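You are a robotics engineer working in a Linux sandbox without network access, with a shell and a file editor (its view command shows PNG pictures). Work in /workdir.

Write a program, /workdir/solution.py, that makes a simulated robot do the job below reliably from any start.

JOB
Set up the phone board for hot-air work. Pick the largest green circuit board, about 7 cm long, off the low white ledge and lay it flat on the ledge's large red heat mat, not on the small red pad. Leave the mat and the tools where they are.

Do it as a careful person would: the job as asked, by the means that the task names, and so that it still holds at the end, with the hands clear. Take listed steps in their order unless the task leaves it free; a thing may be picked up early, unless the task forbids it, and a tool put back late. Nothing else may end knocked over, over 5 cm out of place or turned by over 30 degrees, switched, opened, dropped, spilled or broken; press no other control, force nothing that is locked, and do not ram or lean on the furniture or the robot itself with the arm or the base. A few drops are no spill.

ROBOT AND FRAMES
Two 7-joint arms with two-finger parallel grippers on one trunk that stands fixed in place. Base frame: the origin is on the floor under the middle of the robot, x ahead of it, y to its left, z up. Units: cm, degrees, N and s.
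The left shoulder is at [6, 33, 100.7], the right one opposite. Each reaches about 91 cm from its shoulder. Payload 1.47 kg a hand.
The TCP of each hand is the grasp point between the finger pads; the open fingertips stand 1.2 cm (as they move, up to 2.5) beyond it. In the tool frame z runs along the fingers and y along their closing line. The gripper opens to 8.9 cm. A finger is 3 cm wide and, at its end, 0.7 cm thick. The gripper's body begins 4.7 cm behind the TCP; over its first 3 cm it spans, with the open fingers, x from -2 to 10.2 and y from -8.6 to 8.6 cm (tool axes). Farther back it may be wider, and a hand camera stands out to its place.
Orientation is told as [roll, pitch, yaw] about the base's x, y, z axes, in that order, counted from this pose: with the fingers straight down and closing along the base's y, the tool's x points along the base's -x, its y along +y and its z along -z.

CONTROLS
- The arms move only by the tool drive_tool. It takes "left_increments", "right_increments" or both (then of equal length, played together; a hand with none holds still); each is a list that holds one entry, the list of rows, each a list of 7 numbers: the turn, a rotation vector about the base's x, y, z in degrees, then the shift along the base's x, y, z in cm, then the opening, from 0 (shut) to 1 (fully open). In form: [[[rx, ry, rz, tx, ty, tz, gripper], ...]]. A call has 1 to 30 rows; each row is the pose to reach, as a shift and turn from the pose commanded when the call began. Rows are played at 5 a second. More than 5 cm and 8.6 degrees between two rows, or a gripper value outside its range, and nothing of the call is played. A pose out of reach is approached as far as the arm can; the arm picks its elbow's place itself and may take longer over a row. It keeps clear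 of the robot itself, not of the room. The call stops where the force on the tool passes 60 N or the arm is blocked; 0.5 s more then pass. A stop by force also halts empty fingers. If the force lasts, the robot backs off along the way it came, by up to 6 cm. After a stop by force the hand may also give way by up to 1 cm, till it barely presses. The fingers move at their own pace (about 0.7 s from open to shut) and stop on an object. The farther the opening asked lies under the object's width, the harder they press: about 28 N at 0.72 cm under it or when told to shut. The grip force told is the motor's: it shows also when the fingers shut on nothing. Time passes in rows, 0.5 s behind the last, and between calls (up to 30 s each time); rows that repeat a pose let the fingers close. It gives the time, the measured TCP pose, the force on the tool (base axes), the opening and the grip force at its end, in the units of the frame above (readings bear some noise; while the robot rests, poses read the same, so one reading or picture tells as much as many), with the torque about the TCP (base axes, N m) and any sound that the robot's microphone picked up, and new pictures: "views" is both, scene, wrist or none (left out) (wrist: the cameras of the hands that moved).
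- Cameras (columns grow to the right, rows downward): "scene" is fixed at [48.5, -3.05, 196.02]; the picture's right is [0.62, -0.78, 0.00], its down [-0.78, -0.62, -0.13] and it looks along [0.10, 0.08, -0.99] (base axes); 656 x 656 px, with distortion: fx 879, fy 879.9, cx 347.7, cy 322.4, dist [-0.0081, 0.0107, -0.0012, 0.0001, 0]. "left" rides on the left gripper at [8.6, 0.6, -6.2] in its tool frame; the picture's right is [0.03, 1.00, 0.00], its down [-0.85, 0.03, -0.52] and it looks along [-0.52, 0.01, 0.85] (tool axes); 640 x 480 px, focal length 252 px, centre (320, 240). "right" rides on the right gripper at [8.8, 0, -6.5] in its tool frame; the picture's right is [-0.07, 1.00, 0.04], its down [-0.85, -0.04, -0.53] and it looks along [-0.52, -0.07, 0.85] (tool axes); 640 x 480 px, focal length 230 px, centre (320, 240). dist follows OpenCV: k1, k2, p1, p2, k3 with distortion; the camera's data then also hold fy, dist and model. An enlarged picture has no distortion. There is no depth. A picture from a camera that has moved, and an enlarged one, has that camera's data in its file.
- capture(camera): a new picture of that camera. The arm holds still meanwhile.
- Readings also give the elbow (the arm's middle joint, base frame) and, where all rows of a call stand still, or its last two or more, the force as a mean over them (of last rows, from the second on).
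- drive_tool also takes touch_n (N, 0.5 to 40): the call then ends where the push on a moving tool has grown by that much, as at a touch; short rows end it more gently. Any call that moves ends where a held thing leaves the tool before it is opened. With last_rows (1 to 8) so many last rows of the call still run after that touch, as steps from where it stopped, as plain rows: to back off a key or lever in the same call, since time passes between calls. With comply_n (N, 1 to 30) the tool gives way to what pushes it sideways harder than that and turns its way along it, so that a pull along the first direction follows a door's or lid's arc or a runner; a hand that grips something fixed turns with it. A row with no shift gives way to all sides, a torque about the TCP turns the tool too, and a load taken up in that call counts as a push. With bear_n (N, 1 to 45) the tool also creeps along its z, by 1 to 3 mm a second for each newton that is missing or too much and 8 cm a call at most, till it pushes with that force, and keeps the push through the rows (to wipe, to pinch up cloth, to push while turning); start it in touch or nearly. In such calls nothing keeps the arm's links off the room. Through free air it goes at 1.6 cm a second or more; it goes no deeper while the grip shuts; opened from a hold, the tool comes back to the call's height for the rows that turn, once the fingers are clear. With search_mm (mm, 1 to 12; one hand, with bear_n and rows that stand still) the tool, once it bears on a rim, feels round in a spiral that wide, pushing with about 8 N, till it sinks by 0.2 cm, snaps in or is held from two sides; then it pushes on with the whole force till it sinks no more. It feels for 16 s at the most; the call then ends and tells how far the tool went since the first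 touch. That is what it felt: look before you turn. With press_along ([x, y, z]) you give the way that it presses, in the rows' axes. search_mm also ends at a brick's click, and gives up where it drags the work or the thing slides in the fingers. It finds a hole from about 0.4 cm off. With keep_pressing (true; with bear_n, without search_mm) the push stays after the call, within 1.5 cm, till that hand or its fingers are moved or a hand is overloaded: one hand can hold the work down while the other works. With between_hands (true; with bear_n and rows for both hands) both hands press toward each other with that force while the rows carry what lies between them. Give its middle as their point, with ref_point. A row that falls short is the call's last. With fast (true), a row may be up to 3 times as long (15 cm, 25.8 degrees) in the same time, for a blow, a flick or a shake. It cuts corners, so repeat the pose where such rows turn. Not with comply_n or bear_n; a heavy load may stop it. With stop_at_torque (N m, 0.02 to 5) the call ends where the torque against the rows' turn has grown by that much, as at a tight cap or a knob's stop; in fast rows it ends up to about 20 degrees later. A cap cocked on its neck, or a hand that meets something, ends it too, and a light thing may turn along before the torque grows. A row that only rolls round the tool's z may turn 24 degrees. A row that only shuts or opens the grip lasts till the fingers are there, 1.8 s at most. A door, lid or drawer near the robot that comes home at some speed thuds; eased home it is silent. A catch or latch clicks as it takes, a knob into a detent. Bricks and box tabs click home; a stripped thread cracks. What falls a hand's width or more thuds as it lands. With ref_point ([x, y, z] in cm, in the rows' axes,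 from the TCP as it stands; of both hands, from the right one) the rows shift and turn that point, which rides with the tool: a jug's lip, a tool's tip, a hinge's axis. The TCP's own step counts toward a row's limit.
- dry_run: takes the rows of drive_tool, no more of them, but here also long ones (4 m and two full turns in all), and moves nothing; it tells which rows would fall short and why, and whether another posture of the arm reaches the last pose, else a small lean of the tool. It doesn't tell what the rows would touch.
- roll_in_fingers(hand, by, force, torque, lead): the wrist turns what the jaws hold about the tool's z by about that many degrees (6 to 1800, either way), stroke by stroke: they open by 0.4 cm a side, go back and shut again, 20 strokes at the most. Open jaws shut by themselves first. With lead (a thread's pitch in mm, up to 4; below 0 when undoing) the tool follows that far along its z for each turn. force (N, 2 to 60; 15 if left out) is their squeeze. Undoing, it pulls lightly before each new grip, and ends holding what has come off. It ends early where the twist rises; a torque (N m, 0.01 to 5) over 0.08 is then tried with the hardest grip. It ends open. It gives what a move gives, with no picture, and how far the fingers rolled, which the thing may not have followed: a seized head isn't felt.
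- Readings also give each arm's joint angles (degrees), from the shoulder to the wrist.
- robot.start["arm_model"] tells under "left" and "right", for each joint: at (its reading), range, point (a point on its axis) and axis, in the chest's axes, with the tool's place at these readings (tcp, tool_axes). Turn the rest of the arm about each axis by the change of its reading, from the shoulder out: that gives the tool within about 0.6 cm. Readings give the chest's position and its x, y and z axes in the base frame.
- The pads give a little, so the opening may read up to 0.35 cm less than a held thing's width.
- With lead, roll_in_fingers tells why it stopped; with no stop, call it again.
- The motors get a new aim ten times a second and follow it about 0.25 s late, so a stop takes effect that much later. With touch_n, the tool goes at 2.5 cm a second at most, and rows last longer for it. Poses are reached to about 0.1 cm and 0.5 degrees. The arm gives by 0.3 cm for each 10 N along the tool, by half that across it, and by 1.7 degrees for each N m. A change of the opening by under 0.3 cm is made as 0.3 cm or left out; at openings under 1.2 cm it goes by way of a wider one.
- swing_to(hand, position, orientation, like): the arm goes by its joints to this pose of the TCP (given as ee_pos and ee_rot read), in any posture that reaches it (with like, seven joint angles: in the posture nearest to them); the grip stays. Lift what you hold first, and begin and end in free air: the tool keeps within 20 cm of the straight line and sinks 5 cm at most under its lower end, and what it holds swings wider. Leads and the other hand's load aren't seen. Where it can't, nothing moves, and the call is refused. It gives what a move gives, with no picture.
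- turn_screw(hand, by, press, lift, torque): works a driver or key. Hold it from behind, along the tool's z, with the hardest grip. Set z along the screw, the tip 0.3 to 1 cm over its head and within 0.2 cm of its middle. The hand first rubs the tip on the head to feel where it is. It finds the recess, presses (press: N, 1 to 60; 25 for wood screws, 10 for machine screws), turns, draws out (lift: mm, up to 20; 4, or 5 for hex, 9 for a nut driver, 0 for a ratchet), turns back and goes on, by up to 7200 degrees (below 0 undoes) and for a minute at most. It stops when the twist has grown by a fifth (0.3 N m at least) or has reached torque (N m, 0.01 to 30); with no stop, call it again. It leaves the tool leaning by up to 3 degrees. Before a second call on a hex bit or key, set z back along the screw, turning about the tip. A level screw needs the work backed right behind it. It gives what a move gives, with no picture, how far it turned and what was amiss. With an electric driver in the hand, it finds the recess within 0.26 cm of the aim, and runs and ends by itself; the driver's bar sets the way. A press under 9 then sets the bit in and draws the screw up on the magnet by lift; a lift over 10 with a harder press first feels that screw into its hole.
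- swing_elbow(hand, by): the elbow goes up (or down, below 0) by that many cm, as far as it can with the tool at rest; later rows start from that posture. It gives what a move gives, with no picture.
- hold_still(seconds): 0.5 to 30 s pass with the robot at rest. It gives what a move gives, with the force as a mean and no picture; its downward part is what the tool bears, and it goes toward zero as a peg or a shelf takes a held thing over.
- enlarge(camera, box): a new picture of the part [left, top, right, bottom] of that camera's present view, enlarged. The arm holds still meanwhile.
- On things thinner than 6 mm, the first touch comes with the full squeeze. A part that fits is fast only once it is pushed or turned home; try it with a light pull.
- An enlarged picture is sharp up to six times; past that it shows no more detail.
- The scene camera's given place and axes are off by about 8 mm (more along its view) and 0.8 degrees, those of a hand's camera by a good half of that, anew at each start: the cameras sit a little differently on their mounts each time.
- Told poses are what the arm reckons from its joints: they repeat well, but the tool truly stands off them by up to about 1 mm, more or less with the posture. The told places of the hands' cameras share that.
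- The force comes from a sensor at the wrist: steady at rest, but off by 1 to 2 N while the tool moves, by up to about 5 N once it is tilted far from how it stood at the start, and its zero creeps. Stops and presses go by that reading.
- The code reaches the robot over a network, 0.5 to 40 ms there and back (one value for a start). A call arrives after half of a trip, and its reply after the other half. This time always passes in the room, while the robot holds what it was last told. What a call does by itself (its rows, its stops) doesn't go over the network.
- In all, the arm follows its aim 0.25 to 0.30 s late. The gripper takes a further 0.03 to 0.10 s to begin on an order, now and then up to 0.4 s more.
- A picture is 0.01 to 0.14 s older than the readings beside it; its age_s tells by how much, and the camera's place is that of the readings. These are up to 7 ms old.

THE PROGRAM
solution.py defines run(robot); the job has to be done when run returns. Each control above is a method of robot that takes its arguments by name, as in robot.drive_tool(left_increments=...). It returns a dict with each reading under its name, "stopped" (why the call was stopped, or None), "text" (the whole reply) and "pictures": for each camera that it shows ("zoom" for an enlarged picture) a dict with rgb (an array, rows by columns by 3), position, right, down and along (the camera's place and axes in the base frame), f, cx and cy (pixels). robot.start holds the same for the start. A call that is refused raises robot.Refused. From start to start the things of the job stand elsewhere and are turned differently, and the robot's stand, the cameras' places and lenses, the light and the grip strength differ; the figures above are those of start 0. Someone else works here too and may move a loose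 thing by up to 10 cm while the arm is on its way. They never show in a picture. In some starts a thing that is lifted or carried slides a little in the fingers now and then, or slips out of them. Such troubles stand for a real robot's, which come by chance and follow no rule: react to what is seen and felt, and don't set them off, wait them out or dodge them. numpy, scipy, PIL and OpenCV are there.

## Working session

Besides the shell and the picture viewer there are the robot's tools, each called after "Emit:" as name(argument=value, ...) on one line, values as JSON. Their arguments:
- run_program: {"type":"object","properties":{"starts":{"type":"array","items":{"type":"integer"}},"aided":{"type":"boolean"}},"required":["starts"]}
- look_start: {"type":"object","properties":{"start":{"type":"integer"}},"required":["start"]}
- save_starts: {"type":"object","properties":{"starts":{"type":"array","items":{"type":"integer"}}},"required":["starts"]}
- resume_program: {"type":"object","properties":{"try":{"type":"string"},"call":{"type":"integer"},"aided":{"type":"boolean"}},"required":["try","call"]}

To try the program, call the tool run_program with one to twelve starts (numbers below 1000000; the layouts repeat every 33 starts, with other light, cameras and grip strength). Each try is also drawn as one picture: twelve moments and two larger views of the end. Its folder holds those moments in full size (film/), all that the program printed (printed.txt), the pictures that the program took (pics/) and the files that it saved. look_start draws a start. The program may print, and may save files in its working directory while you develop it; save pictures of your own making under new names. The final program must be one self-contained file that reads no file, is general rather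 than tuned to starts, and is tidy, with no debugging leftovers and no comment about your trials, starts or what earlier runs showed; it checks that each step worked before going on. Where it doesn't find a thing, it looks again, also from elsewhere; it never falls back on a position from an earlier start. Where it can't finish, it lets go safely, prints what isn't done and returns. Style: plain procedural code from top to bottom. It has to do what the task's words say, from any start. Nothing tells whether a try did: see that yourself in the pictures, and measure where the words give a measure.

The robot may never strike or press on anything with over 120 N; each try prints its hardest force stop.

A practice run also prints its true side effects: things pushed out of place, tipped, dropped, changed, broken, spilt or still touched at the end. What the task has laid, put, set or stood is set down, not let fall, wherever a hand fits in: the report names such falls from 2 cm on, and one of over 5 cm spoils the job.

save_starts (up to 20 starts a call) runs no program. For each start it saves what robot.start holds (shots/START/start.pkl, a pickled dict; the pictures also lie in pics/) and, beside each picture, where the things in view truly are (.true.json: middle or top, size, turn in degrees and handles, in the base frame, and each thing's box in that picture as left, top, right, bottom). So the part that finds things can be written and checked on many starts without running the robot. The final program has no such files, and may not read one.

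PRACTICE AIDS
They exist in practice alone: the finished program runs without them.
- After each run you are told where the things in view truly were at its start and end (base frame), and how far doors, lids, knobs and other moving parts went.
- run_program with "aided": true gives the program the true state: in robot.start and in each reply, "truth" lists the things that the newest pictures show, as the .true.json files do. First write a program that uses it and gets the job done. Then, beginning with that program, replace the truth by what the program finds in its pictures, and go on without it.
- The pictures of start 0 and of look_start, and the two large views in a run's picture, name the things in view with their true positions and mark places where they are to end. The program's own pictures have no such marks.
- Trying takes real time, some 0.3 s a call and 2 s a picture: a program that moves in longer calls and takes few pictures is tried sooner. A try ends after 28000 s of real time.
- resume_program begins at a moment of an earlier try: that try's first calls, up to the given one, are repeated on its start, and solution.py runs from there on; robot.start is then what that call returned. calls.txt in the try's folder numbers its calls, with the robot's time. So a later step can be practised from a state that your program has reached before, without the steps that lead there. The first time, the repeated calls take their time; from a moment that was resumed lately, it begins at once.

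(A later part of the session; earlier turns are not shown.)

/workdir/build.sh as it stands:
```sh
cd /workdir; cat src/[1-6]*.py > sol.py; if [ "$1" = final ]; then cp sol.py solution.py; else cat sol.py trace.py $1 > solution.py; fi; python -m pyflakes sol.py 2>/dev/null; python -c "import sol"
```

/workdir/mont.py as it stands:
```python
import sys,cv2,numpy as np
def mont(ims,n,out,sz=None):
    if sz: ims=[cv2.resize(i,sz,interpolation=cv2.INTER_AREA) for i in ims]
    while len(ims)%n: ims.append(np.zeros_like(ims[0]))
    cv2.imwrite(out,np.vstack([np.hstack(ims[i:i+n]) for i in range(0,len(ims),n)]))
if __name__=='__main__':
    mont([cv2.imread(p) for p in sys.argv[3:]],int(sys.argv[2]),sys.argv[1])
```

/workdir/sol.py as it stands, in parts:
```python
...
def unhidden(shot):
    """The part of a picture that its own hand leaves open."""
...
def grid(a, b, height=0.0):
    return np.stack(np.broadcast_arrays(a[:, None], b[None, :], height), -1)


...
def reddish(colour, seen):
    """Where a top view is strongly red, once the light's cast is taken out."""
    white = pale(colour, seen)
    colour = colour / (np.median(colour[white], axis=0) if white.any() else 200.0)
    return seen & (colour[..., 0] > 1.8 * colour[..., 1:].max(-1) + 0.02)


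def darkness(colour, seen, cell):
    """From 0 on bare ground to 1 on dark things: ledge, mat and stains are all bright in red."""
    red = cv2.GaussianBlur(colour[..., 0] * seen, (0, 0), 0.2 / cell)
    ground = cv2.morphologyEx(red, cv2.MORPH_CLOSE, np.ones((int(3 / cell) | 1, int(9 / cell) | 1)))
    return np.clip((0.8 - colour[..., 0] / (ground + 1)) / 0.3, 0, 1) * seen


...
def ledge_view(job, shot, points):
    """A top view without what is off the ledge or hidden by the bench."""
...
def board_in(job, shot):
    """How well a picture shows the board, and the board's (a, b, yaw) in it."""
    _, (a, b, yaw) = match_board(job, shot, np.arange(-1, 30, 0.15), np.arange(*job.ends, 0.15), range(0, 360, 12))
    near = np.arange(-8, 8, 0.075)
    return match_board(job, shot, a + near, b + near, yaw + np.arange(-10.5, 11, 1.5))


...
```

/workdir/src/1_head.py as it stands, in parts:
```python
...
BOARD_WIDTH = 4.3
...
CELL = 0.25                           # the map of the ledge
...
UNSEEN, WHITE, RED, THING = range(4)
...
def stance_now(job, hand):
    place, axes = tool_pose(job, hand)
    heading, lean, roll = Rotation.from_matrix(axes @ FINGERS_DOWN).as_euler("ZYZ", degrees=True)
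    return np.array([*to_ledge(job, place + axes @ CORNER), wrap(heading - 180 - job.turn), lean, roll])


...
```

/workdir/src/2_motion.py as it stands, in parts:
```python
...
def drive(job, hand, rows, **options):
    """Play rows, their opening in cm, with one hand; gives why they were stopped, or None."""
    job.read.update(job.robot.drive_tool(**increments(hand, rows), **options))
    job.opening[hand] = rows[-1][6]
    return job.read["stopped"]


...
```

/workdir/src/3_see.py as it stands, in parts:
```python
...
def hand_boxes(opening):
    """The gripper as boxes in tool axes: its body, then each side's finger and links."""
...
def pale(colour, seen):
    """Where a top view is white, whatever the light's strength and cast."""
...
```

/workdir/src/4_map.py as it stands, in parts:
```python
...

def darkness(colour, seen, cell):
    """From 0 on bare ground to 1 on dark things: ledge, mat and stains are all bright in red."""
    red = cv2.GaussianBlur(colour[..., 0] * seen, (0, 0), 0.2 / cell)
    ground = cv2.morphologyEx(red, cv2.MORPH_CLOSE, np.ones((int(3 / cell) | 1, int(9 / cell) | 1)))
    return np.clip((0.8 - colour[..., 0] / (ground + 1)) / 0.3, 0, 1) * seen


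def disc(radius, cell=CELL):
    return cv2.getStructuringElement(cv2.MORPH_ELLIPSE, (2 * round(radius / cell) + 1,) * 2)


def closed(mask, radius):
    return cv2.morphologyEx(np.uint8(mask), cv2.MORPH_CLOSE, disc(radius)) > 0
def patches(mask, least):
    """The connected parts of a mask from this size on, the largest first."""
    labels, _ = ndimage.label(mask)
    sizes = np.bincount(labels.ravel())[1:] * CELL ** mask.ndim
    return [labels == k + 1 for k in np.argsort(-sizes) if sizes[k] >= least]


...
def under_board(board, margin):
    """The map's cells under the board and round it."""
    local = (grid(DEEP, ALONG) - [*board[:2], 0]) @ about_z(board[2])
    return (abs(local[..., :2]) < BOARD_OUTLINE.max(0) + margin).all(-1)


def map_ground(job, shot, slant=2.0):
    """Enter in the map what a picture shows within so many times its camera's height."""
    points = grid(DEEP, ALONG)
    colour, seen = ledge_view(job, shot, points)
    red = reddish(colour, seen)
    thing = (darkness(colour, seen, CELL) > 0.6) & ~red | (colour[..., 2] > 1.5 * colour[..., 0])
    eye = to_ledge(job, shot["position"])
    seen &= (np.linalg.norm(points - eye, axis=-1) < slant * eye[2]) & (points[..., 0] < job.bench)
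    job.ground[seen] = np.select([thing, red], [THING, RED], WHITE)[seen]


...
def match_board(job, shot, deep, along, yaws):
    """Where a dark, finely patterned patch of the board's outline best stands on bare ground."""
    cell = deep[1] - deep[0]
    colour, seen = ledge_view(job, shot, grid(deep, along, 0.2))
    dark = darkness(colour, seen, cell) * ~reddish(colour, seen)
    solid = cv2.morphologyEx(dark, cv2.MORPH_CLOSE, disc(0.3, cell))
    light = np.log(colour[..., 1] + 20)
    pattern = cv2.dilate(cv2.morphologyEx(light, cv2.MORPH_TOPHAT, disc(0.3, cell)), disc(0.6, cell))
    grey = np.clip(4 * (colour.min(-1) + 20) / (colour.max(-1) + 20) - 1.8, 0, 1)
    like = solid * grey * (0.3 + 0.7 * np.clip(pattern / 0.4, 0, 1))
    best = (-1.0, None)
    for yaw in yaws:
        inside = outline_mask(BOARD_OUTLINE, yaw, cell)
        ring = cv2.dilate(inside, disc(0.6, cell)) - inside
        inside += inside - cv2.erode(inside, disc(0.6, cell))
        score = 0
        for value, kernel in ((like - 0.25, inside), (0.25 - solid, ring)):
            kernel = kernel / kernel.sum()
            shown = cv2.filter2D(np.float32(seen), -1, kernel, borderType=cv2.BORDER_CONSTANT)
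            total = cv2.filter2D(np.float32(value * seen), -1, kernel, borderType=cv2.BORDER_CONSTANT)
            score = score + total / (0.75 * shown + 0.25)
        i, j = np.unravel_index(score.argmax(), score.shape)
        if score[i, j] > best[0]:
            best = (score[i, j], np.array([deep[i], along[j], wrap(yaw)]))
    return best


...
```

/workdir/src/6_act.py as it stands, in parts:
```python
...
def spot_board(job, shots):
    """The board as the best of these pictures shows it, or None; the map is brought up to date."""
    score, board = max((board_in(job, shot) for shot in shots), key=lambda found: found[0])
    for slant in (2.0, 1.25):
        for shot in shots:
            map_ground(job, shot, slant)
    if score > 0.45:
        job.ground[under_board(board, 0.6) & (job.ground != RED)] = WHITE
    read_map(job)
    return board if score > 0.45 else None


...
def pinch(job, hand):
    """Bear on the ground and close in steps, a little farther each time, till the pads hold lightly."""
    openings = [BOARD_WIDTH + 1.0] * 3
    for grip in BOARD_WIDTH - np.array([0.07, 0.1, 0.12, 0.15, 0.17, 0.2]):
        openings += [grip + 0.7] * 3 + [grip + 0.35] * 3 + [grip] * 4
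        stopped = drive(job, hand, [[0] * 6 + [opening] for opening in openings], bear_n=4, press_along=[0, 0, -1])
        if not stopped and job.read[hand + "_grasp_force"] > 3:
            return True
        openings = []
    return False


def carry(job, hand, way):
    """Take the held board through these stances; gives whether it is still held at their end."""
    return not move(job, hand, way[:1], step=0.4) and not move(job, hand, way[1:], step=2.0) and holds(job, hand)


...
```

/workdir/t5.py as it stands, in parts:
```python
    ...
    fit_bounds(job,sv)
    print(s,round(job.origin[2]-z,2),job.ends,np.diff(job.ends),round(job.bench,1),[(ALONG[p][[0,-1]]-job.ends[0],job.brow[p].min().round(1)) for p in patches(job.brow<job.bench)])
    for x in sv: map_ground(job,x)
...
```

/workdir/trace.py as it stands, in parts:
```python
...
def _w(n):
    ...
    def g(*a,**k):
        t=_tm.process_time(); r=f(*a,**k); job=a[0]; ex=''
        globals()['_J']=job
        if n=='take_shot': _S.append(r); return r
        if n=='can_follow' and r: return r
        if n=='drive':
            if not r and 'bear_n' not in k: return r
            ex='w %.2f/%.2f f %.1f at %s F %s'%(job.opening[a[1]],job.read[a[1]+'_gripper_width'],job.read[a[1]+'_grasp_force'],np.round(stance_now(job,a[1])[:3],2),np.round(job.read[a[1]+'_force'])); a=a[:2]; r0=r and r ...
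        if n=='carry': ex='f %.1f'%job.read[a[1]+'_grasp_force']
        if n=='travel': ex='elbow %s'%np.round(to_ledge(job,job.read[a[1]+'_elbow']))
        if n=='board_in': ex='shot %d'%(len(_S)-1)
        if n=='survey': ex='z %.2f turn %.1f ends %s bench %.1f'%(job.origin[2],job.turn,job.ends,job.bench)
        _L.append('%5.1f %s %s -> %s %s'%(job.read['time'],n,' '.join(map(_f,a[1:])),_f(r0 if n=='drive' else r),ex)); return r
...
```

```bash
cd /workdir && cat runs/011_*/log.txt | cut -c1-150
```

```text
 10.5 travel left [1.4, 12.0, 14.4, 0.0, 20.0, 0.0] 8.89 -> True elbow [-41.  27.  55.]
 12.9 travel left [1.4, 29.0, 14.4, 0.0, 20.0, 0.0] 8.89 -> True elbow [-43.  32.  56.]
 15.9 travel right [1.4, -12.0, 14.4, 0.0, 20.0, 0.0] 8.89 -> True elbow [-38. -35.  53.]
 18.3 travel right [1.4, -29.0, 14.4, 0.0, 20.0, 0.0] 8.89 -> True elbow [-43. -39.  55.]
 18.3 board_in  -> (0.21 [2.7, -6.3, -145.5]) shot 3
 18.3 board_in  -> (0.17 [5.4, 29.9, -142.5]) shot 3
 18.3 board_in  -> (0.82 [11.3, -34.2, -177.0]) shot 3
 18.3 board_in  -> (0.73 [11.4, -34.4, -178.5]) shot 3
 18.3 survey 26 -> [11.3, -34.2, -177.0] z 72.20 turn 2.5 ends [-41.75  39.75] bench 16.3
 18.3 lies_on_mat [11.3, -34.2, -177.0] -> False 
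 25.6 travel right [10.0, -34.3, 2.8, 3.0, 32.0, 0.0] 5.80 -> True elbow [-33. -42.  47.]
 25.6 approach [11.3, -34.2, -177.0] 0 -> (right [11.3, -34.2, 0.0, 3.0, 32.0, 0.0] None) 
 25.6 board_in  -> (0.67 [7.1, -30.2, 178.5]) shot 4
 25.6 lies_on_mat [7.1, -30.2, 178.5] -> False 
 28.6 travel right [6.1, -30.1, 2.8, -1.5, 28.0, 0.0] 5.80 -> True elbow [-35. -39.  49.]
 28.6 approach [7.1, -30.2, 178.5] 0 -> (right [7.1, -30.2, 0.0, -1.5, 28.0, 0.0] None) 
 28.6 board_in  -> (0.75 [4.9, -28.2, -180.0]) shot 5
 28.6 lies_on_mat [4.9, -28.2, -180.0] -> False 
 31.4 travel right [3.8, -28.2, 2.8, 0.0, 28.0, 0.0] 5.80 -> True elbow [-35. -38.  50.]
 31.4 approach [4.9, -28.2, -180.0] 0 -> (right [4.9, -28.2, 0.0, 0.0, 28.0, 0.0] None) 
 31.4 board_in  -> (0.82 [4.9, -28.2, -180.0]) shot 6
 36.0 drive right -> stopped in row 7 (right h w 5.80/5.81 f 0.0 at [  4.9  -28.17  -0.14] F [-0. -0.  0.]
 39.7 drive right -> None w 4.23/4.15 f 6.2 at [  4.9  -28.13   0.08] F [-1. -0.  4.]
 39.7 pinch right -> True 
 43.9 carry right [4][7.0, -13.8, 1.5, -40.0, 28.0, 0.0] -> True f 5.6
 46.4 drive right -> stopped in row 10 (right  w 4.23/4.11 f 5.8 at [  6.99 -13.69   0.04] F [-0.  1. -0.]
 49.8 board_in  -> (0.88 [7.0, -13.7, 139.5]) shot 7
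 49.8 lies_on_mat [7.0, -13.7, 139.5] -> False 
 54.9 travel right [-8.0, -50.3, 20.0, -20.0, 10.0, 0.0] 8.89 -> True elbow [-49. -36.  58.]
 59.4 travel left [6.2, -13.0, 2.8, -40.5, 28.0, 0.0] 5.80 -> True elbow [-30.  18.  42.]
 59.4 approach [7.0, -13.7, 139.5] 0 -> (left [7.0, -13.7, 0.0, -40.5, 28.0, 0.0] None) 
 59.4 board_in  -> (0.88 [7.0, -13.7, 139.5]) shot 8
 64.3 drive left -> stopped in row 9 (left ha w 5.80/5.81 f 0.0 at [  6.95 -13.64  -0.18] F [-0. -0.  1.]
 68.0 drive left -> None w 4.23/4.15 f 4.6 at [ 6.890e+00 -1.376e+01  1.000e-02] F [-1.  0.  4.]
 68.0 pinch left -> True 
 74.9 carry left [4][9.0, 20.2, 2.8, -40.0, 28.0, 0.0] -> True f 4.4
 74.9 lies_on_mat [9.0, 20.2, -40.0] -> True 
 78.6 drive left -> stopped in row 16 (left h w 4.23/4.15 f 4.2 at [ 9.   20.24  0.27] F [0. 0. 1.]
 82.1 board_in  -> (0.78 [9.0, 20.2, 141.0]) shot 10
 82.1 lies_on_mat [9.0, 20.2, 141.0] -> True 
 85.7 travel left [-0.1, 20.2, 16.4, 0.0, 20.0, 0.0] 8.89 -> True elbow [-44.  32.  57.]
 85.7 board_in  -> (0.54 [8.9, 20.1, 141.0]) shot 11
 85.7 lies_on_mat [8.9, 20.1, 141.0] -> True 
 10.1 travel right [-2.2, -24.3, 20.0, 10.0, 10.0, 0.0] 8.89 -> True elbow [-45. -34.  57.]
 13.0 travel left [1.4, 12.0, 14.4, 0.0, 20.0, 0.0] 8.89 -> True elbow [-42.  26.  55.]
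 15.4 travel left [1.4, 29.0, 14.4, 0.0, 20.0, 0.0] 8.89 -> True elbow [-43.  31.  57.]
 18.4 travel right [1.4, -12.0, 14.4, 0.0, 20.0, 0.0] 8.89 -> True elbow [-38. -34.  55.]
 20.8 travel right [1.4, -29.0, 14.4, 0.0, 20.0, 0.0] 8.89 -> True elbow [-43. -37.  56.]
 20.8 board_in  -> (0.87 [3.9, -9.1, 0.0]) shot 3
 20.8 board_in  -> (0.52 [3.9, -8.8, 0.0]) shot 3
 20.8 board_in  -> (0.80 [4.0, -9.5, 0.0]) shot 3
 20.8 board_in  -> (0.79 [4.1, -9.7, 0.0]) shot 3
 20.8 survey 26 -> [3.9, -9.1, 0.0] z 72.80 turn 0.0 ends [-34.5   47.75] bench 16.5
 20.8 lies_on_mat [3.9, -9.1, 0.0] -> False 
 28.3 travel right [-4.1, -50.1, 20.0, -20.0, 10.0, 0.0] 8.89 -> True elbow [-46. -36.  57.]
 32.7 travel left [2.8, -9.1, 2.8, 0.0, 28.0, 0.0] 5.80 -> True elbow [-37.  13.  45.]
 32.7 approach [3.9, -9.1, 0.0] 0 -> (left [3.9, -9.1, 0.0, 0.0, 28.0, 0.0] None) 
 32.7 board_in  -> (0.90 [3.8, -9.4, 0.0]) shot 4
 37.4 drive left -> stopped in row 7 (left ha w 5.80/5.80 f 0.2 at [ 3.79 -9.41 -0.17] F [ 0. -0.  0.]
 41.1 drive left -> None w 4.23/4.24 f 0.0 at [ 3.86 -9.39  0.07] F [1. 1. 3.]
 44.0 drive left -> None w 4.20/4.20 f 0.1 at [ 3.78 -9.4   0.05] F [-0.  0.  4.]
 47.1 drive left -> None w 4.18/4.12 f 6.4 at [ 3.82 -9.41  0.07] F [0. 0. 3.]
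 47.1 pinch left -> True 
 53.8 drive left -> stopped in row 21 (left h w 4.18/4.20 f 0.1 at [ 6.54 26.47  2.84] F [ 0. -1.  0.]
 53.8 carry left [4][9.0, 30.5, 2.8, 0.0, 28.0, 0.0] -> False f 0.1
 57.3 board_in  -> (0.82 [6.5, 22.5, -1.5]) shot 5
 57.3 lies_on_mat [6.5, 22.5, -1.5] -> False 
 60.0 travel left [4.9, 22.6, 2.8, -1.5, 28.0, 0.0] 5.80 -> True elbow [-34.  28.  52.]
 60.0 approach [6.5, 22.5, -1.5] 0 -> (left [6.0, 22.5, 0.0, -1.5, 28.0, 0.0] None) 
 60.0 board_in  -> (0.88 [6.5, 22.5, -1.5]) shot 6
 64.5 drive left -> stopped in row 7 (left ha w 5.80/5.80 f 0.5 at [ 5.96 22.54  0.07] F [0. 0. 0.]
 68.8 drive left -> None w 4.23/4.24 f 1.3 at [ 5.96 22.45  0.27] F [-0. -0.  4.]
 72.0 drive left -> None w 4.20/4.24 f 1.2 at [ 5.97 22.54  0.26] F [-1.  0.  4.]
 75.1 drive left -> None w 4.18/4.20 f 1.4 at [ 5.95 22.57  0.26] F [0. 0. 3.]
 78.2 drive left -> None w 4.15/4.20 f 1.9 at [ 5.9  22.55  0.27] F [-1.  0.  5.]
 81.3 drive left -> None w 4.13/4.20 f 1.6 at [ 5.91 22.51  0.27] F [0. 0. 3.]
 84.5 drive left -> None w 4.10/4.20 f 1.4 at [ 5.88 22.5   0.27] F [-2.  0.  5.]
 84.5 pinch left -> False 
 85.6 drive left -> stopped in row 3 (left ha w 4.10/4.20 f 1.6 at [ 5.85 22.51  0.28] F [1. 0. 1.]
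 89.1 board_in  -> (0.87 [6.5, 22.5, -1.5]) shot 7
 89.1 lies_on_mat [6.5, 22.5, -1.5] -> False 
 91.0 travel left [4.8, 22.6, 2.8, -1.5, 32.0, 0.0] 5.80 -> True elbow [-34.  26.  51.]
 91.0 approach [6.5, 22.5, -1.5] 1 -> (left [6.0, 22.5, 0.0, -1.5, 32.0, 0.0] None) 
 91.0 board_in  -> (0.86 [6.5, 22.5, -1.5]) shot 8
 95.4 drive left -> stopped in row 6 (left ha w 5.80/5.80 f 0.1 at [ 6.01 22.54  0.06] F [0. 0. 0.]
 99.3 drive left -> None w 4.23/4.28 f 1.2 at [ 6.08 22.66  0.22] F [0. 1. 3.]
102.5 drive left -> None w 4.20/4.24 f 0.7 at [ 6.03 22.57  0.24] F [-1.  0.  4.]
105.6 drive left -> None w 4.18/4.20 f 1.3 at [ 6.02 22.51  0.27] F [-1.  0.  4.]
109.0 drive left -> stopped in row 10 (left h w 4.15/4.16 f 0.1 at [ 5.99 22.58  0.33] F [1. 1. 2.]
112.1 drive left -> None w 4.13/4.20 f 1.5 at [ 6.   22.48  0.27] F [-0. -0.  4.]
115.3 drive left -> None w 4.10/4.20 f 2.9 at [ 5.98 22.66  0.27] F [-1.  1.  3.]
115.3 pinch left -> False 
116.2 drive left -> stopped in row 2 (left ha w 4.10/4.20 f 1.7 at [ 5.96 22.66  0.27] F [1. 0. 1.]
119.7 board_in  -> (0.86 [6.6, 22.7, -1.5]) shot 9
119.7 lies_on_mat [6.6, 22.7, -1.5] -> False 
121.8 travel left [5.2, 22.7, 2.8, -1.5, 24.0, 0.0] 5.80 -> True elbow [-34.  29.  52.]
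121.8 approach [6.6, 22.7, -1.5] 2 -> (left [6.1, 22.7, 0.0, -1.5, 24.0, 0.0] None) 
121.8 board_in  -> (0.88 [6.6, 22.7, -1.5]) shot 10
126.1 drive left -> stopped in row 6 (left ha w 5.80/5.80 f 0.5 at [ 6.09 22.73  0.06] F [0. 0. 0.]
130.1 drive left -> None w 4.23/4.20 f 0.8 at [ 6.15 22.73  0.27] F [-1.  0.  4.]
133.2 drive left -> None w 4.20/4.24 f 2.1 at [ 6.12 22.73  0.27] F [-1.  0.  4.]
136.5 drive left -> None w 4.18/4.24 f 2.6 at [ 6.11 22.72  0.27] F [-1.  0.  4.]
139.8 drive left -> None w 4.15/4.20 f 2.3 at [ 6.04 22.79  0.27] F [-0.  1.  3.]
143.0 drive left -> None w 4.13/4.20 f 2.0 at [ 6.06 22.73  0.27] F [-1.  0.  4.]
146.5 drive left -> None w 4.10/4.20 f 2.2 at [ 6.04 22.61  0.26] F [-2. -1.  4.]
146.5 pinch left -> False 
147.6 drive left -> stopped in row 3 (left ha w 4.10/4.20 f 1.9 at [ 5.98 22.66  0.3 ] F [ 0. -1.  1.]
150.8 board_in  -> (0.88 [6.6, 22.7, -1.5]) shot 11
150.8 lies_on_mat [6.6, 22.7, -1.5] -> False 
150.8 slide_shift [6.6, 22.7, -1.5] -> [1.4, 6.8, 0.0] 
154.6 travel left [4.6, 22.7, 3.0, 0.0, 45.0, 0.0] 1.40 -> True elbow [-35.  19.  48.]
154.6 approach [6.6, 22.7, -1.5] 3 -> (left [6.6, 22.7, 0.2, 0.0, 45.0, 0.0] [1.4, 6.8, 0.0]) 
154.6 board_in  -> (0.63 [6.6, 22.7, -3.0]) shot 12
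158.9 drive left -> stopped in row 5 (left ha w 1.40/1.41 f 0.2 at [ 6.68 22.68  0.53] F [0. 0. 1.]
162.4 drive left -> None w 1.40/1.45 f 0.7 at [ 7.36 25.9   0.55] F [ 0. -2.  4.]
165.9 drive left -> None w 1.40/1.45 f 0.9 at [ 8.1  29.34  0.54] F [-1. -2.  4.]
168.1 board_in  -> (0.64 [8.0, 28.3, -1.5]) shot 13
168.1 lies_on_mat [8.0, 28.3, -1.5] -> False 
171.1 travel left [7.0, 28.3, 2.8, -1.5, 28.0, 0.0] 5.80 -> True elbow [-32.  34.  51.]
171.1 approach [8.0, 28.3, -1.5] 0 -> (left [8.0, 28.3, 0.0, -1.5, 28.0, 0.0] None) 
171.1 board_in  -> (0.89 [8.0, 28.4, -1.5]) shot 14
175.4 drive left -> stopped in row 6 (left ha w 5.80/5.84 f 0.1 at [ 7.96 28.42  0.08] F [ 0. -0.  1.]
179.3 drive left -> None w 4.23/4.33 f 1.0 at [ 7.98 28.41  0.27] F [-1.  1.  4.]
182.4 drive left -> None w 4.20/4.28 f 1.3 at [ 7.94 28.33  0.27] F [0. 0. 3.]
185.6 drive left -> None w 4.18/4.28 f 1.8 at [ 7.94 28.35  0.28] F [0. 0. 3.]
189.2 drive left -> None w 4.15/4.20 f 0.8 at [ 7.91 28.34  0.29] F [-1.  0.  5.]
192.3 drive left -> None w 4.13/4.20 f 1.7 at [ 7.92 28.3   0.28] F [-1. -1.  4.]
195.5 drive left -> None w 4.10/4.20 f 2.8 at [ 7.88 28.33  0.28] F [-2.  0.  4.]
195.5 pinch left -> False 
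196.4 drive left -> stopped in row 2 (left ha w 4.10/4.20 f 2.2 at [ 7.89 28.33  0.3 ] F [0. 0. 1.]
199.9 board_in  -> (0.89 [8.0, 28.4, -1.5]) shot 15
199.9 lies_on_mat [8.0, 28.4, -1.5] -> True 
202.9 travel left [-0.1, 28.4, 16.4, 0.0, 20.0, 0.0] 8.89 -> True elbow [-45.  33.  57.]
202.9 board_in  -> (0.70 [8.0, 28.4, -1.5]) shot 16
202.9 lies_on_mat [8.0, 28.4, -1.5] -> True 
```

```bash
cd /workdir && cat > dbg.py <<'E'
import pickle,sys
from sol import *
from mont import mont
def load(r):
    D=pickle.load(open(f'runs/{r}/data.pkl','rb')); return SimpleNamespace(**D['job']),D['shots']
if __name__=='__main__':
    ims=[]
    for a in sys.argv[1:]:
        r,i=a.split(':'); job,S=load(r); x=S[int(i)]
        sc,p=board_in(job,x); print(a,round(float(sc),2),p.round(1))
        im=x['rgb'][...,::-1].copy(); m=unhidden(x)
        cv2.drawContours(im,cv2.findContours(1-m,cv2.RETR_LIST,cv2.CHAIN_APPROX_NONE)[0],-1,(0,255,0),1)
        n=np.arange(-9,9,.075); c,s=ledge_view(job,x,grid(p[0]+n,p[1]+n,.2))
        t=(c*(.3+.7*s[...,None]))[::-1,::-1,::-1].astype(np.uint8); d=cv2.cvtColor(np.uint8(255*darkness(c,s,.075)*~reddish(c,s))[::-1,::-1],cv2.COLOR_GRAY2BGR)
        ims.append(np.hstack([im,np.vstack([t,d])]))
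    mont(ims,2,'m1.png')
E
python dbg.py 011_start13:11 011_start2:13 011_start13:9 011_start2:1
```

```text
011_start13:11 0.54 [  8.9  20.1 141. ]
011_start2:13 0.64 [ 8.  28.3 -1.5]
011_start13:9 0.22 [  13.2   35.1 -147. ]
011_start2:1 0.52 [ 3.9 -8.8  0. ]
```

View /workdir/m1.png

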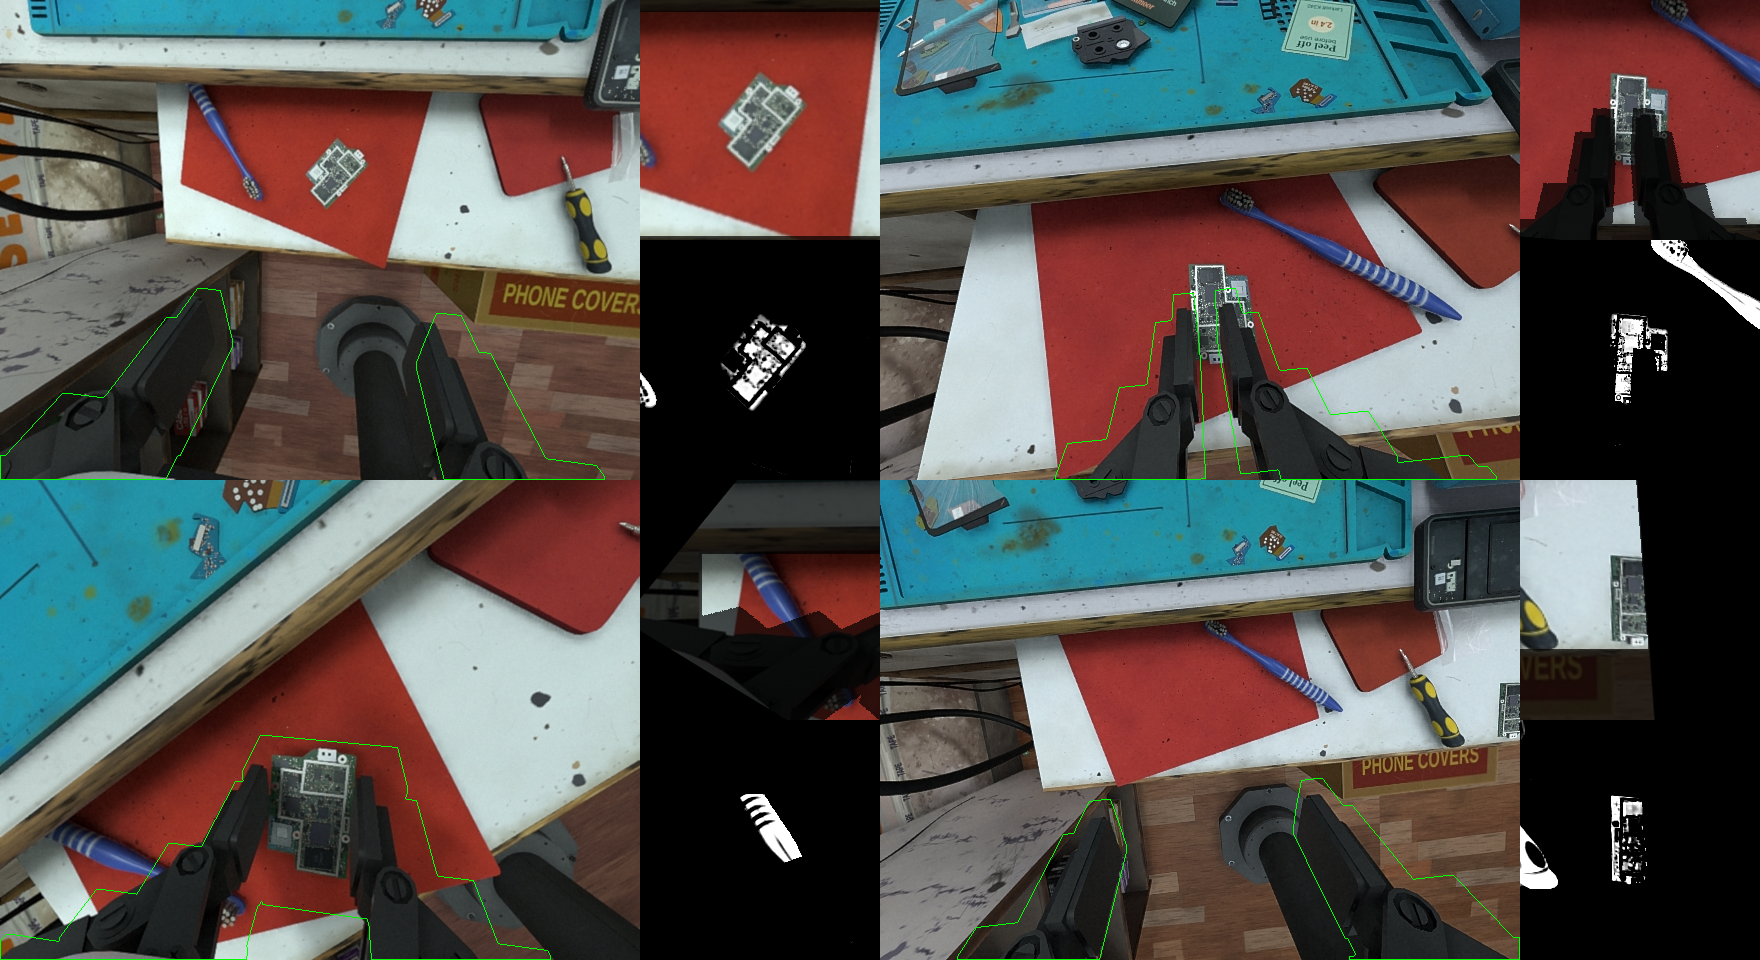

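```bash
cd /workdir && grep -h '# lean \(24\|30\|37\)' runs/009_start{8,10,18,19}/printed.txt | cut -c3-140; python - <<'E'
s=open('/workdir/src/4_map.py').read()
i=s.index('def darkness'); j=s.index('def disc')
s=s[:i]+'''def darkness(colour, seen, cell):
    """From 0 on bare ground to 1 on dark things. Stains are bright in red, and shadows are wide."""
    light, white, red = colour[..., 0] * seen, pale(colour, seen), reddish(colour, seen)
    if white.any() and red.any():
        light[red] = np.minimum(light[red] / np.median(light[red]), 1) * np.median(light[white])
    window = np.ones((int(1.5 / cell) | 1, int(12 / cell) | 1))
    ground = cv2.dilate(cv2.GaussianBlur(light, (0, 0), 0.2 / cell), window)
    ground = cv2.erode(np.where(seen, ground, np.float32(255)), window)
    return np.clip((0.8 - light / (ground + 1)) / 0.3, 0, 1) * (seen & ~red)


'''+s[j:]
s=s.replace("(darkness(colour, seen, CELL) > 0.6) & ~red |","(darkness(colour, seen, CELL) > 0.6) |")
s=s.replace('''    dark = darkness(colour, seen, cell) * ~reddish(colour, seen)
    solid = cv2.morphologyEx(dark, cv2.MORPH_CLOSE, disc(0.3, cell))''','''    solid = cv2.morphologyEx(darkness(colour, seen, cell), cv2.MORPH_CLOSE, disc(0.3, cell))''')
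open('/workdir/src/4_map.py','w').write(s)
s=open('/workdir/src/6_act.py').read()
s=s.replace('''        job.ground[under_board(board, 0.6) & (job.ground != RED)] = WHITE
''','''        covered = under_board(board, 0.6) & (job.ground != UNSEEN)
        nearest = ndimage.distance_transform_edt(covered | np.isin(job.ground, (UNSEEN, THING)), return_indices=True)[1]
        job.ground[covered] = job.ground[tuple(nearest)][covered]
''')
open('/workdir/src/6_act.py','w').write(s)
s=open('t5.py').read()
s=s.replace("    n=4 if","    for x in D['shots']: x['boxes']=hand_boxes(x['opening'])\n    n=4 if").replace("patches(job.brow<job.bench)","patches(job.brow<job.bench,0)")
open('t5.py','w').write(s)
E
sh build.sh; python dbg.py 011_start13:11 011_start2:13 011_start13:9 011_start2:1 011_start13:10 011_start2:15; python t5.py | grep '^ ' | cut -c1-200
```

```text
lean 30 err -0.9 0.0 -3 bear 2 4.20:4.19/0 4.15:4.12/7 lift 6 6 6 6 6
lean 37 err -1.1 0.1 2 bear 2 4.20:4.19/0 4.15:4.12/6 lift 6 6 0 LOST
lean 24 err -0.6 0.1 0 bear 5 4.10:4.09/7 lift 6 6 6 6 6
lean 37 err 1.1 0.2 -1 bear 5 4.10:4.08/0! 4.10:4.13/7 lift 6 7 7 7 6
lean 37 err 1.1 0.1 2 bear 3 4.25:4.15/4 lift 4 4 4 4 3
lean 37 err 0.8 -0.3 3 bear 2 4.20:4.25/0 4.15:4.15/0 4.10:4.08/0 4.05:4.13/0! 4.05:4.03/0 lift 0 LOST
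lean 30 err 1.0 -0.2 3 bear 2 4.15:4.08/6 lift 6 6 6 5 6
lean 30 err 0.9 -0.3 -1 bear 3 4.20:4.12/6 lift 5 6 6 6 5
lean 37 err -0.6 -0.4 -4 bear 2 4.10:4.19/3 lift 3 3 2 3 3
lean 24 err 0.5 -0.1 -3 bear 3 4.25:4.15/5 lift 6 5 5 5 5
lean 24 err -0.6 0.2 1 bear 3 4.10:4.12/7 lift 7 6 7 6 6
lean 30 err -0.7 0.1 3 bear 3 4.25:4.15/5 lift 4 5 4 4 4
lean 30 err 0.2 -0.1 1 bear 3 4.25:4.23/1 4.20:4.09/10 lift 9 10 10 10 10
lean 30 err -0.7 -0.1 3 bear 5 4.25:4.35/0 4.20:4.21/0 4.15:4.03/7 lift 0 LOST
lean 37 err -0.7 0.1 -4 bear 3 4.15:4.09/7 lift 7 0 LOST
lean 37 err 0.4 0.1 3 bear 5 4.20:4.09/7! 4.20:4.12/6 lift 0 LOST
lean 24 err -0.1 0.1 2 bear 3 4.15:4.12/6 lift 6 6 6 5 6
011_start13:11 0.71 [  8.9  20.2 141. ]
011_start2:13 0.71 [ 8.  28.4 -3. ]
011_start13:9 0.23 [  13.4   35.2 -147. ]
011_start2:1 0.77 [ 3.9 -8.8  0. ]
011_start13:10 0.87 [  9.   20.2 141. ]
011_start2:15 0.89 [ 8.  28.4 -1.5]
    [0.19] 0.68(0.1 0.1 1) 0.79(0.1 0.1 -1) 0.85(0.1 0.1 1) 0.51(1.0 -1.0 -96) 0.79(0.1 -0.0 -0) 0.83(0.1 0.1 1) 0.78(0.1 -0.0 -1) 0.86(0.1 0.0 -1) 0.76
    [0.24] 0.75(-0.0 0.1 -1) 0.77(0.1 -0.1 -1) 0.81(0.0 -0.1 0) 0.81(0.1 -0.1 0) 0.89(0.1 -0.1 0) 0.57(-0.4 -0.0 -1) 0.87(0.1 -0.1 -1) 0.88(0.0 0.0 -1) 0.69(-0.1 -0.1 -4) 0.85(0.0 -0.1 -1) 0.88(0.1 -0
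    [0.19] 0.79(0.2 -0.0 -1) 0.81(0.2 0.1 -1) 0.84(0.1 0.2 -1) 0.84(0.1 0.1 -1) 0.72(0.3 0.0 -3) 0.53(-0.4 0.2 3) 0.83(0.1 -0.0 -2) 0.81(0.1 -0.0 -0) 0.74
    [0.18] 0.83(0.1 0.0 0) 0.86(0.0 0.0 -1) 0.79(0.1 0.1 -1) 0.82(0.1 0.0 -0) 0.32(0.2 -0.0 -6) 0.54(0.2 0.1 -3) 0.45(0.2 0.0 -5) 0.58(0.2 0.2 -3) [0.21] 0.73
    [0.37] 0.83(0.1 -0.0 -2) 0.86(-0.1 -0.2 -1) [0.16] [0.16] [0.14] [0.30] [0.16] [0.28] [0.20] 0.74
    [0.20] 0.89(0.1 0.1 -2) 0.89(0.1 0.0 -2) 0.87(0.1 -0.0 0) 0.91(0.1 -0.0 0) 0.91(0.1 -0.1 -0) 0.91(0.1 -0.1 -0) 0.90(0.0 -0.0 -0) 0.91(0.1 -0.0 -0) 0.75
    0.78(0.1 0.0 -1) [0.21] 0.74(0.1 0.1 -1) 0.69(0.1 -0.0 1) 0.72
    [0.18] [0.20] 0.68(-0.1 0.2 0) 0.62(-0.2 0.2 0) 0.75
```

```bash
cd /workdir && python - <<'E'
s=open('/workdir/src/6_act.py').read()
i=s.index('    openings = [BOARD_WIDTH + 1.0] * 3'); j=s.index('def carry(')
s=s[:i]+'''    grip, openings = BOARD_WIDTH - 0.08, [BOARD_WIDTH + 1.0] * 3
    for _ in range(9):
        openings += [grip + 0.7] * 3 + [grip + 0.35] * 3 + [grip] * 4
        stopped = drive(job, hand, [[0] * 6 + [opening] for opening in openings], bear_n=4, press_along=[0, 0, -1])
        squeeze = BOARD_WIDTH - job.read[hand + "_gripper_width"]
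        if squeeze > 0.25:  # the pads have ridden up over the rim
            return False
        if not stopped and job.read[hand + "_grasp_force"] > 3.5:
            return True
        grip, openings = grip - (0.04 if squeeze < 0.13 else 0.01), []
    return False


'''+s[j:]
open('/workdir/src/6_act.py','w').write(s)
s=open('trace.py').read()
s=s.replace("if n=='can_follow' and r: return r","if n in ('can_follow','travel') and r or n=='lies_on_mat' and not r: return r\n        if n=='board_in' and not hasattr(job,'near_hand'): return r")
s=s.replace("np.round(stance_now(job,a[1])[:3],2),","np.round(stance_now(job,a[1])[:3],2).tolist(),").replace("r0=r and r[:25]","r0=r and r[r.find('(')+11:][:28]")
open('trace.py','w').write(s)
E
sh build.sh
```

```text
(no output)
```

Emit:
run_program(starts=[3,7,8,19])

```text
start 3: the program ran to its end; ended at 139 s after 74 calls; force stops 0; side effects: none; picture: runs/012_start3/film.png
truly, at the start (base frame, cm): donor board middle [48.9, -36.3, 73.3], turned -129.0 degrees; worn heat mat top [50.4, 10.3, 73.3], turned -110.0 degrees; warmer dial middle [57.9, -27.2, 83.7], turned to 0.0 degrees (shut 0.0, open 270.0); warmer power switch middle [58.8, -22.8, 83.8], turned to -0.0 degrees (shut 0.0, open 24.0); blue port board middle [59.0, 4.0, 78.9], turned -39.0 degrees; SIM reader flex cable middle [59.4, 0.9, 79.0], turned 34.0 degrees; old toothbrush middle [50.2, 2.6, 74.0], turned -148.0 degrees; opened phone middle [54.8, -18.8, 79.0], turned -95.0 degrees; display label card middle [65.7, -2.0, 78.9], turned -27.0 degrees; UV start key middle [57.8, -54.2, 87.6], slid to -0.0 (shut 0.0, open 0.2); clear wrapper film middle [49.7, -21.3, 73.3], its own corners [[46.2, -18.3, 73.8],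 [47.1, -25.1, 73.1], [53.2, -24.4, 73.1], [52.4, -17.5, 73.8]], 100% lying open; precision screwdriver middle [43.0, -16.2, 74.0], turned -156.0 degrees; UV curing lamp middle [58.6, -50.5, 83.0], turned -95.0 degrees; black SIM tray middle [68.9, 1.1, 79.0], turned -8.0 degrees; camera bracket middle [67.0, 13.7, 79.1], turned -79.0 degrees; red laminating pad middle [51.1, -12.8, 73.4], turned -74.0 degrees
truly, at the end (base frame, cm): donor board middle [50.2, 11.0, 73.5], turned 175.0 degrees; worn heat mat top [50.4, 10.3, 73.3], turned -110.0 degrees; old toothbrush middle [50.2, 2.6, 74.0], turned -148.0 degrees; blue port board middle [59.0, 4.0, 78.9], turned -39.0 degrees; SIM reader flex cable middle [59.4, 0.9, 79.0], turned 34.0 degrees; red laminating pad middle [51.1, -12.8, 73.4], turned -74.0 degrees; display label card middle [65.7, -2.0, 78.9], turned -27.0 degrees; phone back cover middle [59.0, -70.1, 80.0], turned -95.0 degrees; precision screwdriver middle [43.0, -16.2, 74.0], turned -156.0 degrees; scratched circuit board middle [57.3, -63.0, 78.7], turned -116.0 degrees; keypad phone middle [59.0, -70.1, 79.2], turned -95.0 degrees; black SIM tray middle [68.9, 1.1, 79.0], turned -8.0 degrees; cracked screen middle [59.3, -78.1, 79.3], turned -95.0 degrees; cracked smartphone middle [59.3, -78.1, 78.9], turned -95.0 degrees; opened phone middle [54.8, -18.8, 79.0], turned -95.0 degrees; phone's torch key middle [62.4, -72.9, 79.3], slid to -0.0 (shut 0.0, open 0.2)
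truly, parts that move: warmer dial turns from 0 (shut) to 270 (open) degrees: 0 at the start, 0 to 0 on the way, 0 at the end; warmer power switch turns from 0 (shut) to 24 (open) degrees: -0 at the start, -0 to -0 on the way, -0 at the end; UV start key slides from 0 (shut) to 2 (open) mm: -0 at the start, -0 to -0 on the way, -0 at the end; charger power switch turns from 0 (shut) to 24 (open) degrees: -0 at the start, -0 to -0 on the way, -0 at the end; phone's torch key slides from 0 (shut) to 2 (open) mm: -0 at the start, -0 to -0 on the way, -0 at the end
The board lies flat on the large red mat.

start 7: the program ran to its end; ended at 75 s after 41 calls; force stops 0; side effects: none; picture: runs/012_start7/film.png
truly, at the start (base frame, cm): donor board middle [66.7, 16.7, 73.7], turned -125.0 degrees; worn heat mat top [23.3, 65.1, 73.7], turned -33.0 degrees; warmer power switch middle [56.5, 43.3, 84.2], turned to -0.0 degrees (shut 0.0, open 24.0); opened phone middle [50.7, 41.4, 79.4], turned -41.0 degrees; warmer dial middle [59.0, 39.6, 84.1], turned to 0.0 degrees (shut 0.0, open 270.0); SIM reader flex cable middle [40.1, 60.4, 79.3], turned 81.0 degrees; display label card middle [46.4, 62.8, 79.3], turned 19.0 degrees; screen warmer middle [64.6, 51.3, 84.3], turned -49.0 degrees; blue port board middle [37.4, 62.2, 79.3], turned 7.0 degrees; red laminating pad middle [44.0, 44.8, 73.8], turned -28.0 degrees; black SIM tray middle [46.4, 67.2, 79.4], turned 38.0 degrees; clear wrapper film middle [49.1, 37.9, 73.8], its own corners [[44.5, 37.5, 74.2], [50.0, 33.3, 73.5], [53.7, 38.3, 73.5], [48.2, 42.4, 74.3]], 100% lying open; precision screwdriver middle [40.8, 36.6, 74.4], turned -110.0 degrees; vibration motor middle [50.5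, 68.2, 79.4], turned 49.0 degrees; white loudspeaker middle [49.1, 69.0, 79.4], turned 35.0 degrees; speaker box middle [52.1, 68.2, 79.5], turned 62.0 degrees
truly, at the end (base frame, cm): donor board middle [17.1, 67.2, 73.9], turned -168.0 degrees; worn heat mat top [23.3, 65.1, 73.7], turned -33.0 degrees; buzzer module middle [27.0, 80.8, 79.6], turned -34.0 degrees; old toothbrush middle [30.8, 63.3, 74.4], turned -70.0 degrees; headphone jack board middle [25.3, 83.6, 79.3], turned 2.0 degrees; port cover middle [26.1, 84.9, 79.4], turned 88.0 degrees; blue port board middle [37.4, 62.2, 79.3], turned 7.0 degrees; hot-air gun middle [11.5, 91.9, 86.9], turned 41.0 degrees; camera bracket middle [36.0, 74.6, 79.5], turned -33.0 degrees; side key board middle [28.3, 85.4, 79.3], turned -16.0 degrees; cracked screen glass middle [30.7, 85.3, 79.9], turned 51.0 degrees; used paper wipe middle [35.9, 79.1, 79.4], its own corners [[32.2, 79.6, 79.3], [38.1, 76.1, 79.3], [39.7, 78.7, 79.3], [33.7, 82.2, 79.3]], 100% lying open; SIM reader flex cable middle [40.1, 60.4, 79.3], turned 81.0 degrees; steel connector bracket middle [34.0, 83.0, 79.4], turned 47.0 degrees; touch flex cable middle [33.0, 84.0, 79.3], turned 85.0 degrees; slim screwdriver middle [31.1, 86.0, 79.6], turned -5.0 degrees
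truly, parts that move: warmer power switch turns from 0 (shut) to 24 (open) degrees: -0 at the start, -0 to -0 on the way, -0 at the end; warmer dial turns from 0 (shut) to 270 (open) degrees: 0 at the start, 0 to 0 on the way, 0 at the end; UV start key slides from 0 (shut) to 2 (open) mm: -0 at the start, -0 to -0 on the way, -0 at the end; charger power switch turns from 0 (shut) to 24 (open) degrees: -0 at the start, -0 to -0 on the way, -0 at the end
The board lies flat on the large red mat.

start 8: the program ran to its end; ended at 178 s after 92 calls; force stops 0; side effects: none; picture: runs/012_start8/film.png
truly, at the start (base frame, cm): donor board middle [63.5, -26.8, 72.4], turned -103.0 degrees; worn heat mat top [58.6, 24.6, 72.4], turned -153.0 degrees; old toothbrush middle [53.3, 19.0, 73.1], turned 170.0 degrees; blue port board middle [70.3, 16.4, 78.0], turned -33.0 degrees; warmer dial middle [72.4, -14.8, 82.8], turned to 0.0 degrees (shut 0.0, open 270.0); SIM reader flex cable middle [71.1, 13.4, 78.1], turned 44.0 degrees; opened phone middle [67.7, -10.9, 78.1], turned -84.0 degrees; warmer power switch middle [72.9, -10.3, 82.9], turned to -0.0 degrees (shut 0.0, open 24.0); camera bracket middle [77.3, 26.8, 78.2], turned -73.0 degrees; clear wrapper film middle [63.7, -9.8, 72.4], its own corners [[59.9, -7.1, 72.9], [61.5, -13.9, 72.2], [67.5, -12.5, 72.2], [66.0, -5.7, 72.9]], 100% lying open; buzzer module middle [74.4, 37.3, 78.2], turned -74.0 degrees; precision screwdriver middle [56.5, -5.4, 73.1], turned -150.0 degrees; UV curing lamp middle [75.6, -37.9, 82.1], turned -89.0 degrees; headphone jack board middle [74.9, 40.6, 78.0], turned -38.0 degrees; display label card middle [77.6, 11.0, 78.0], turned -21.0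 degrees; used paper wipe middle [80.1, 30.3, 78.1], its own corners [[77.5, 33.1, 78.0], [79.8, 26.6, 78.0], [82.7, 27.6, 78.0], [80.4, 34.1, 78.0]], 100% lying open
truly, at the end (base frame, cm): donor board middle [59.0, 25.1, 72.6], turned -48.0 degrees; worn heat mat top [58.6, 24.6, 72.4], turned -153.0 degrees; old toothbrush middle [53.3, 19.0, 73.1], turned 170.0 degrees; blue port board middle [70.3, 16.4, 78.0], turned -33.0 degrees; SIM reader flex cable middle [71.1, 13.4, 78.1], turned 44.0 degrees; scratched circuit board middle [72.4, -50.5, 77.8], turned -81.0 degrees; camera bracket middle [77.3, 26.8, 78.2], turned -73.0 degrees; buzzer module middle [74.4, 37.3, 78.2], turned -74.0 degrees; phone back cover middle [78.0, -57.3, 79.1], turned -89.0 degrees; headphone jack board middle [74.9, 40.6, 78.0], turned -38.0 degrees; keypad phone middle [78.0, -57.3, 78.3], turned -89.0 degrees; used paper wipe middle [80.1, 30.3, 78.1], its own corners [[77.5, 33.1, 78.0], [79.8, 26.6, 78.0], [82.7, 27.6, 78.0], [80.4, 34.1, 78.0]], 100% lying open; port cover middle [76.3, 41.0, 78.1], turned 48.0 degrees; display label card middle [77.6, 11.0, 78.0], turned -21.0 degrees; side key board middle [78.3, 40.0, 78.0], turned -56.0 degrees; black SIM tray middle [80.4, 14.4, 78.1], turned -2.0 degrees
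truly, parts that move: warmer dial turns from 0 (shut) to 270 (open) degrees: 0 at the start, 0 to 0 on the way, 0 at the end; warmer power switch turns from 0 (shut) to 24 (open) degrees: -0 at the start, -0 to -0 on the way, -0 at the end; charger power switch turns from 0 (shut) to 24 (open) degrees: -0 at the start, -0 to -0 on the way, -0 at the end; sprung contact pins slides from 0 (shut) to 3 (open) mm: -0 at the start, -0 to -0 on the way, -0 at the end
The board lies flat on the large red mat.

start 19: the program ran to its end; ended at 264 s after 140 calls; force stops 0; side effects: none; picture: runs/012_start19/film.png
truly, at the start (base frame, cm): donor board middle [57.5, -27.9, 72.5], turned -172.0 degrees; worn heat mat top [62.9, 21.2, 72.6], turned -154.0 degrees; old toothbrush middle [57.4, 15.7, 73.3], turned 169.0 degrees; blue port board middle [75.3, 12.5, 78.2], turned -38.0 degrees; SIM reader flex cable middle [75.8, 9.4, 78.3], turned 38.0 degrees; precision screwdriver middle [59.5, -7.9, 73.3], turned -155.0 degrees; warmer dial middle [74.4, -18.8, 83.0], turned to 0.0 degrees (shut 0.0, open 270.0); camera bracket middle [83.3, 22.2, 78.4], turned -78.0 degrees; buzzer module middle [81.4, 32.9, 78.4], turned -79.0 degrees; warmer power switch middle [75.3, -14.3, 83.1], turned to -0.0 degrees (shut 0.0, open 24.0); clear wrapper film middle [66.3, -12.9, 72.6], its own corners [[62.7, -9.9, 73.1], [63.7, -16.8, 72.4], [69.8, -15.9, 72.4], [68.9, -9.1, 73.1]], 100% lying open; opened phone middle [71.4, -10.4, 78.3], turned -94.0 degrees; light sensor board middle [85.3, 19.7, 78.2], turned -64.0 degrees; display label card middle [82.1, 6.5, 78.2], turned -26.0 degrees; UV curing lamp middle [75.4, -42.0, 82.3], turned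 -94.0 degrees; used paper wipe middle [86.4, 25.5, 78.3], its own corners [[84.1, 28.4, 78.2], [85.8, 21.8, 78.2], [88.7, 22.5, 78.2], [87.1, 29.2, 78.2]], 100% lying open
truly, at the end (base frame, cm): donor board middle [64.8, 21.2, 72.8], turned 176.0 degrees; worn heat mat top [62.9, 21.2, 72.6], turned -154.0 degrees; precision screwdriver middle [59.5, -7.9, 73.3], turned -155.0 degrees; clear wrapper film middle [66.3, -12.9, 72.6], its own corners [[62.7, -9.9, 73.1], [63.7, -16.8, 72.4], [69.8, -15.9, 72.4], [68.9, -9.1, 73.1]], 100% lying open; scratched circuit board middle [69.9, -54.4, 78.0], turned -101.0 degrees; opened phone middle [71.4, -10.4, 78.3], turned -94.0 degrees; red laminating pad middle [67.6, -4.0, 72.7], turned -73.0 degrees; warmer dial middle [74.4, -18.8, 83.0], turned to 0.0 degrees (shut 0.0, open 270.0); UV curing lamp middle [75.4, -42.0, 82.3], turned -94.0 degrees; warmer power switch middle [75.3, -14.3, 83.1], turned to -0.0 degrees (shut 0.0, open 24.0); old toothbrush middle [57.4, 15.7, 73.3], turned 169.0 degrees; SIM reader flex cable middle [75.8, 9.4, 78.3], turned 38.0 degrees; screen warmer middle [86.7, -14.5, 83.2], turned -94.0 degrees; blue port board middle [75.3, 12.5, 78.2], turned -38.0 degrees; display label card middle [82.1, 6.5, 78.2], turned -26.0 degrees
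truly, parts that move: warmer dial turns from 0 (shut) to 270 (open) degrees: 0 at the start, 0 to 0 on the way, 0 at the end; warmer power switch turns from 0 (shut) to 24 (open) degrees: -0 at the start, -0 to -0 on the way, -0 at the end
Not done: the board isn't laid on the mat, because neither hand gets at the board where it lies.
```

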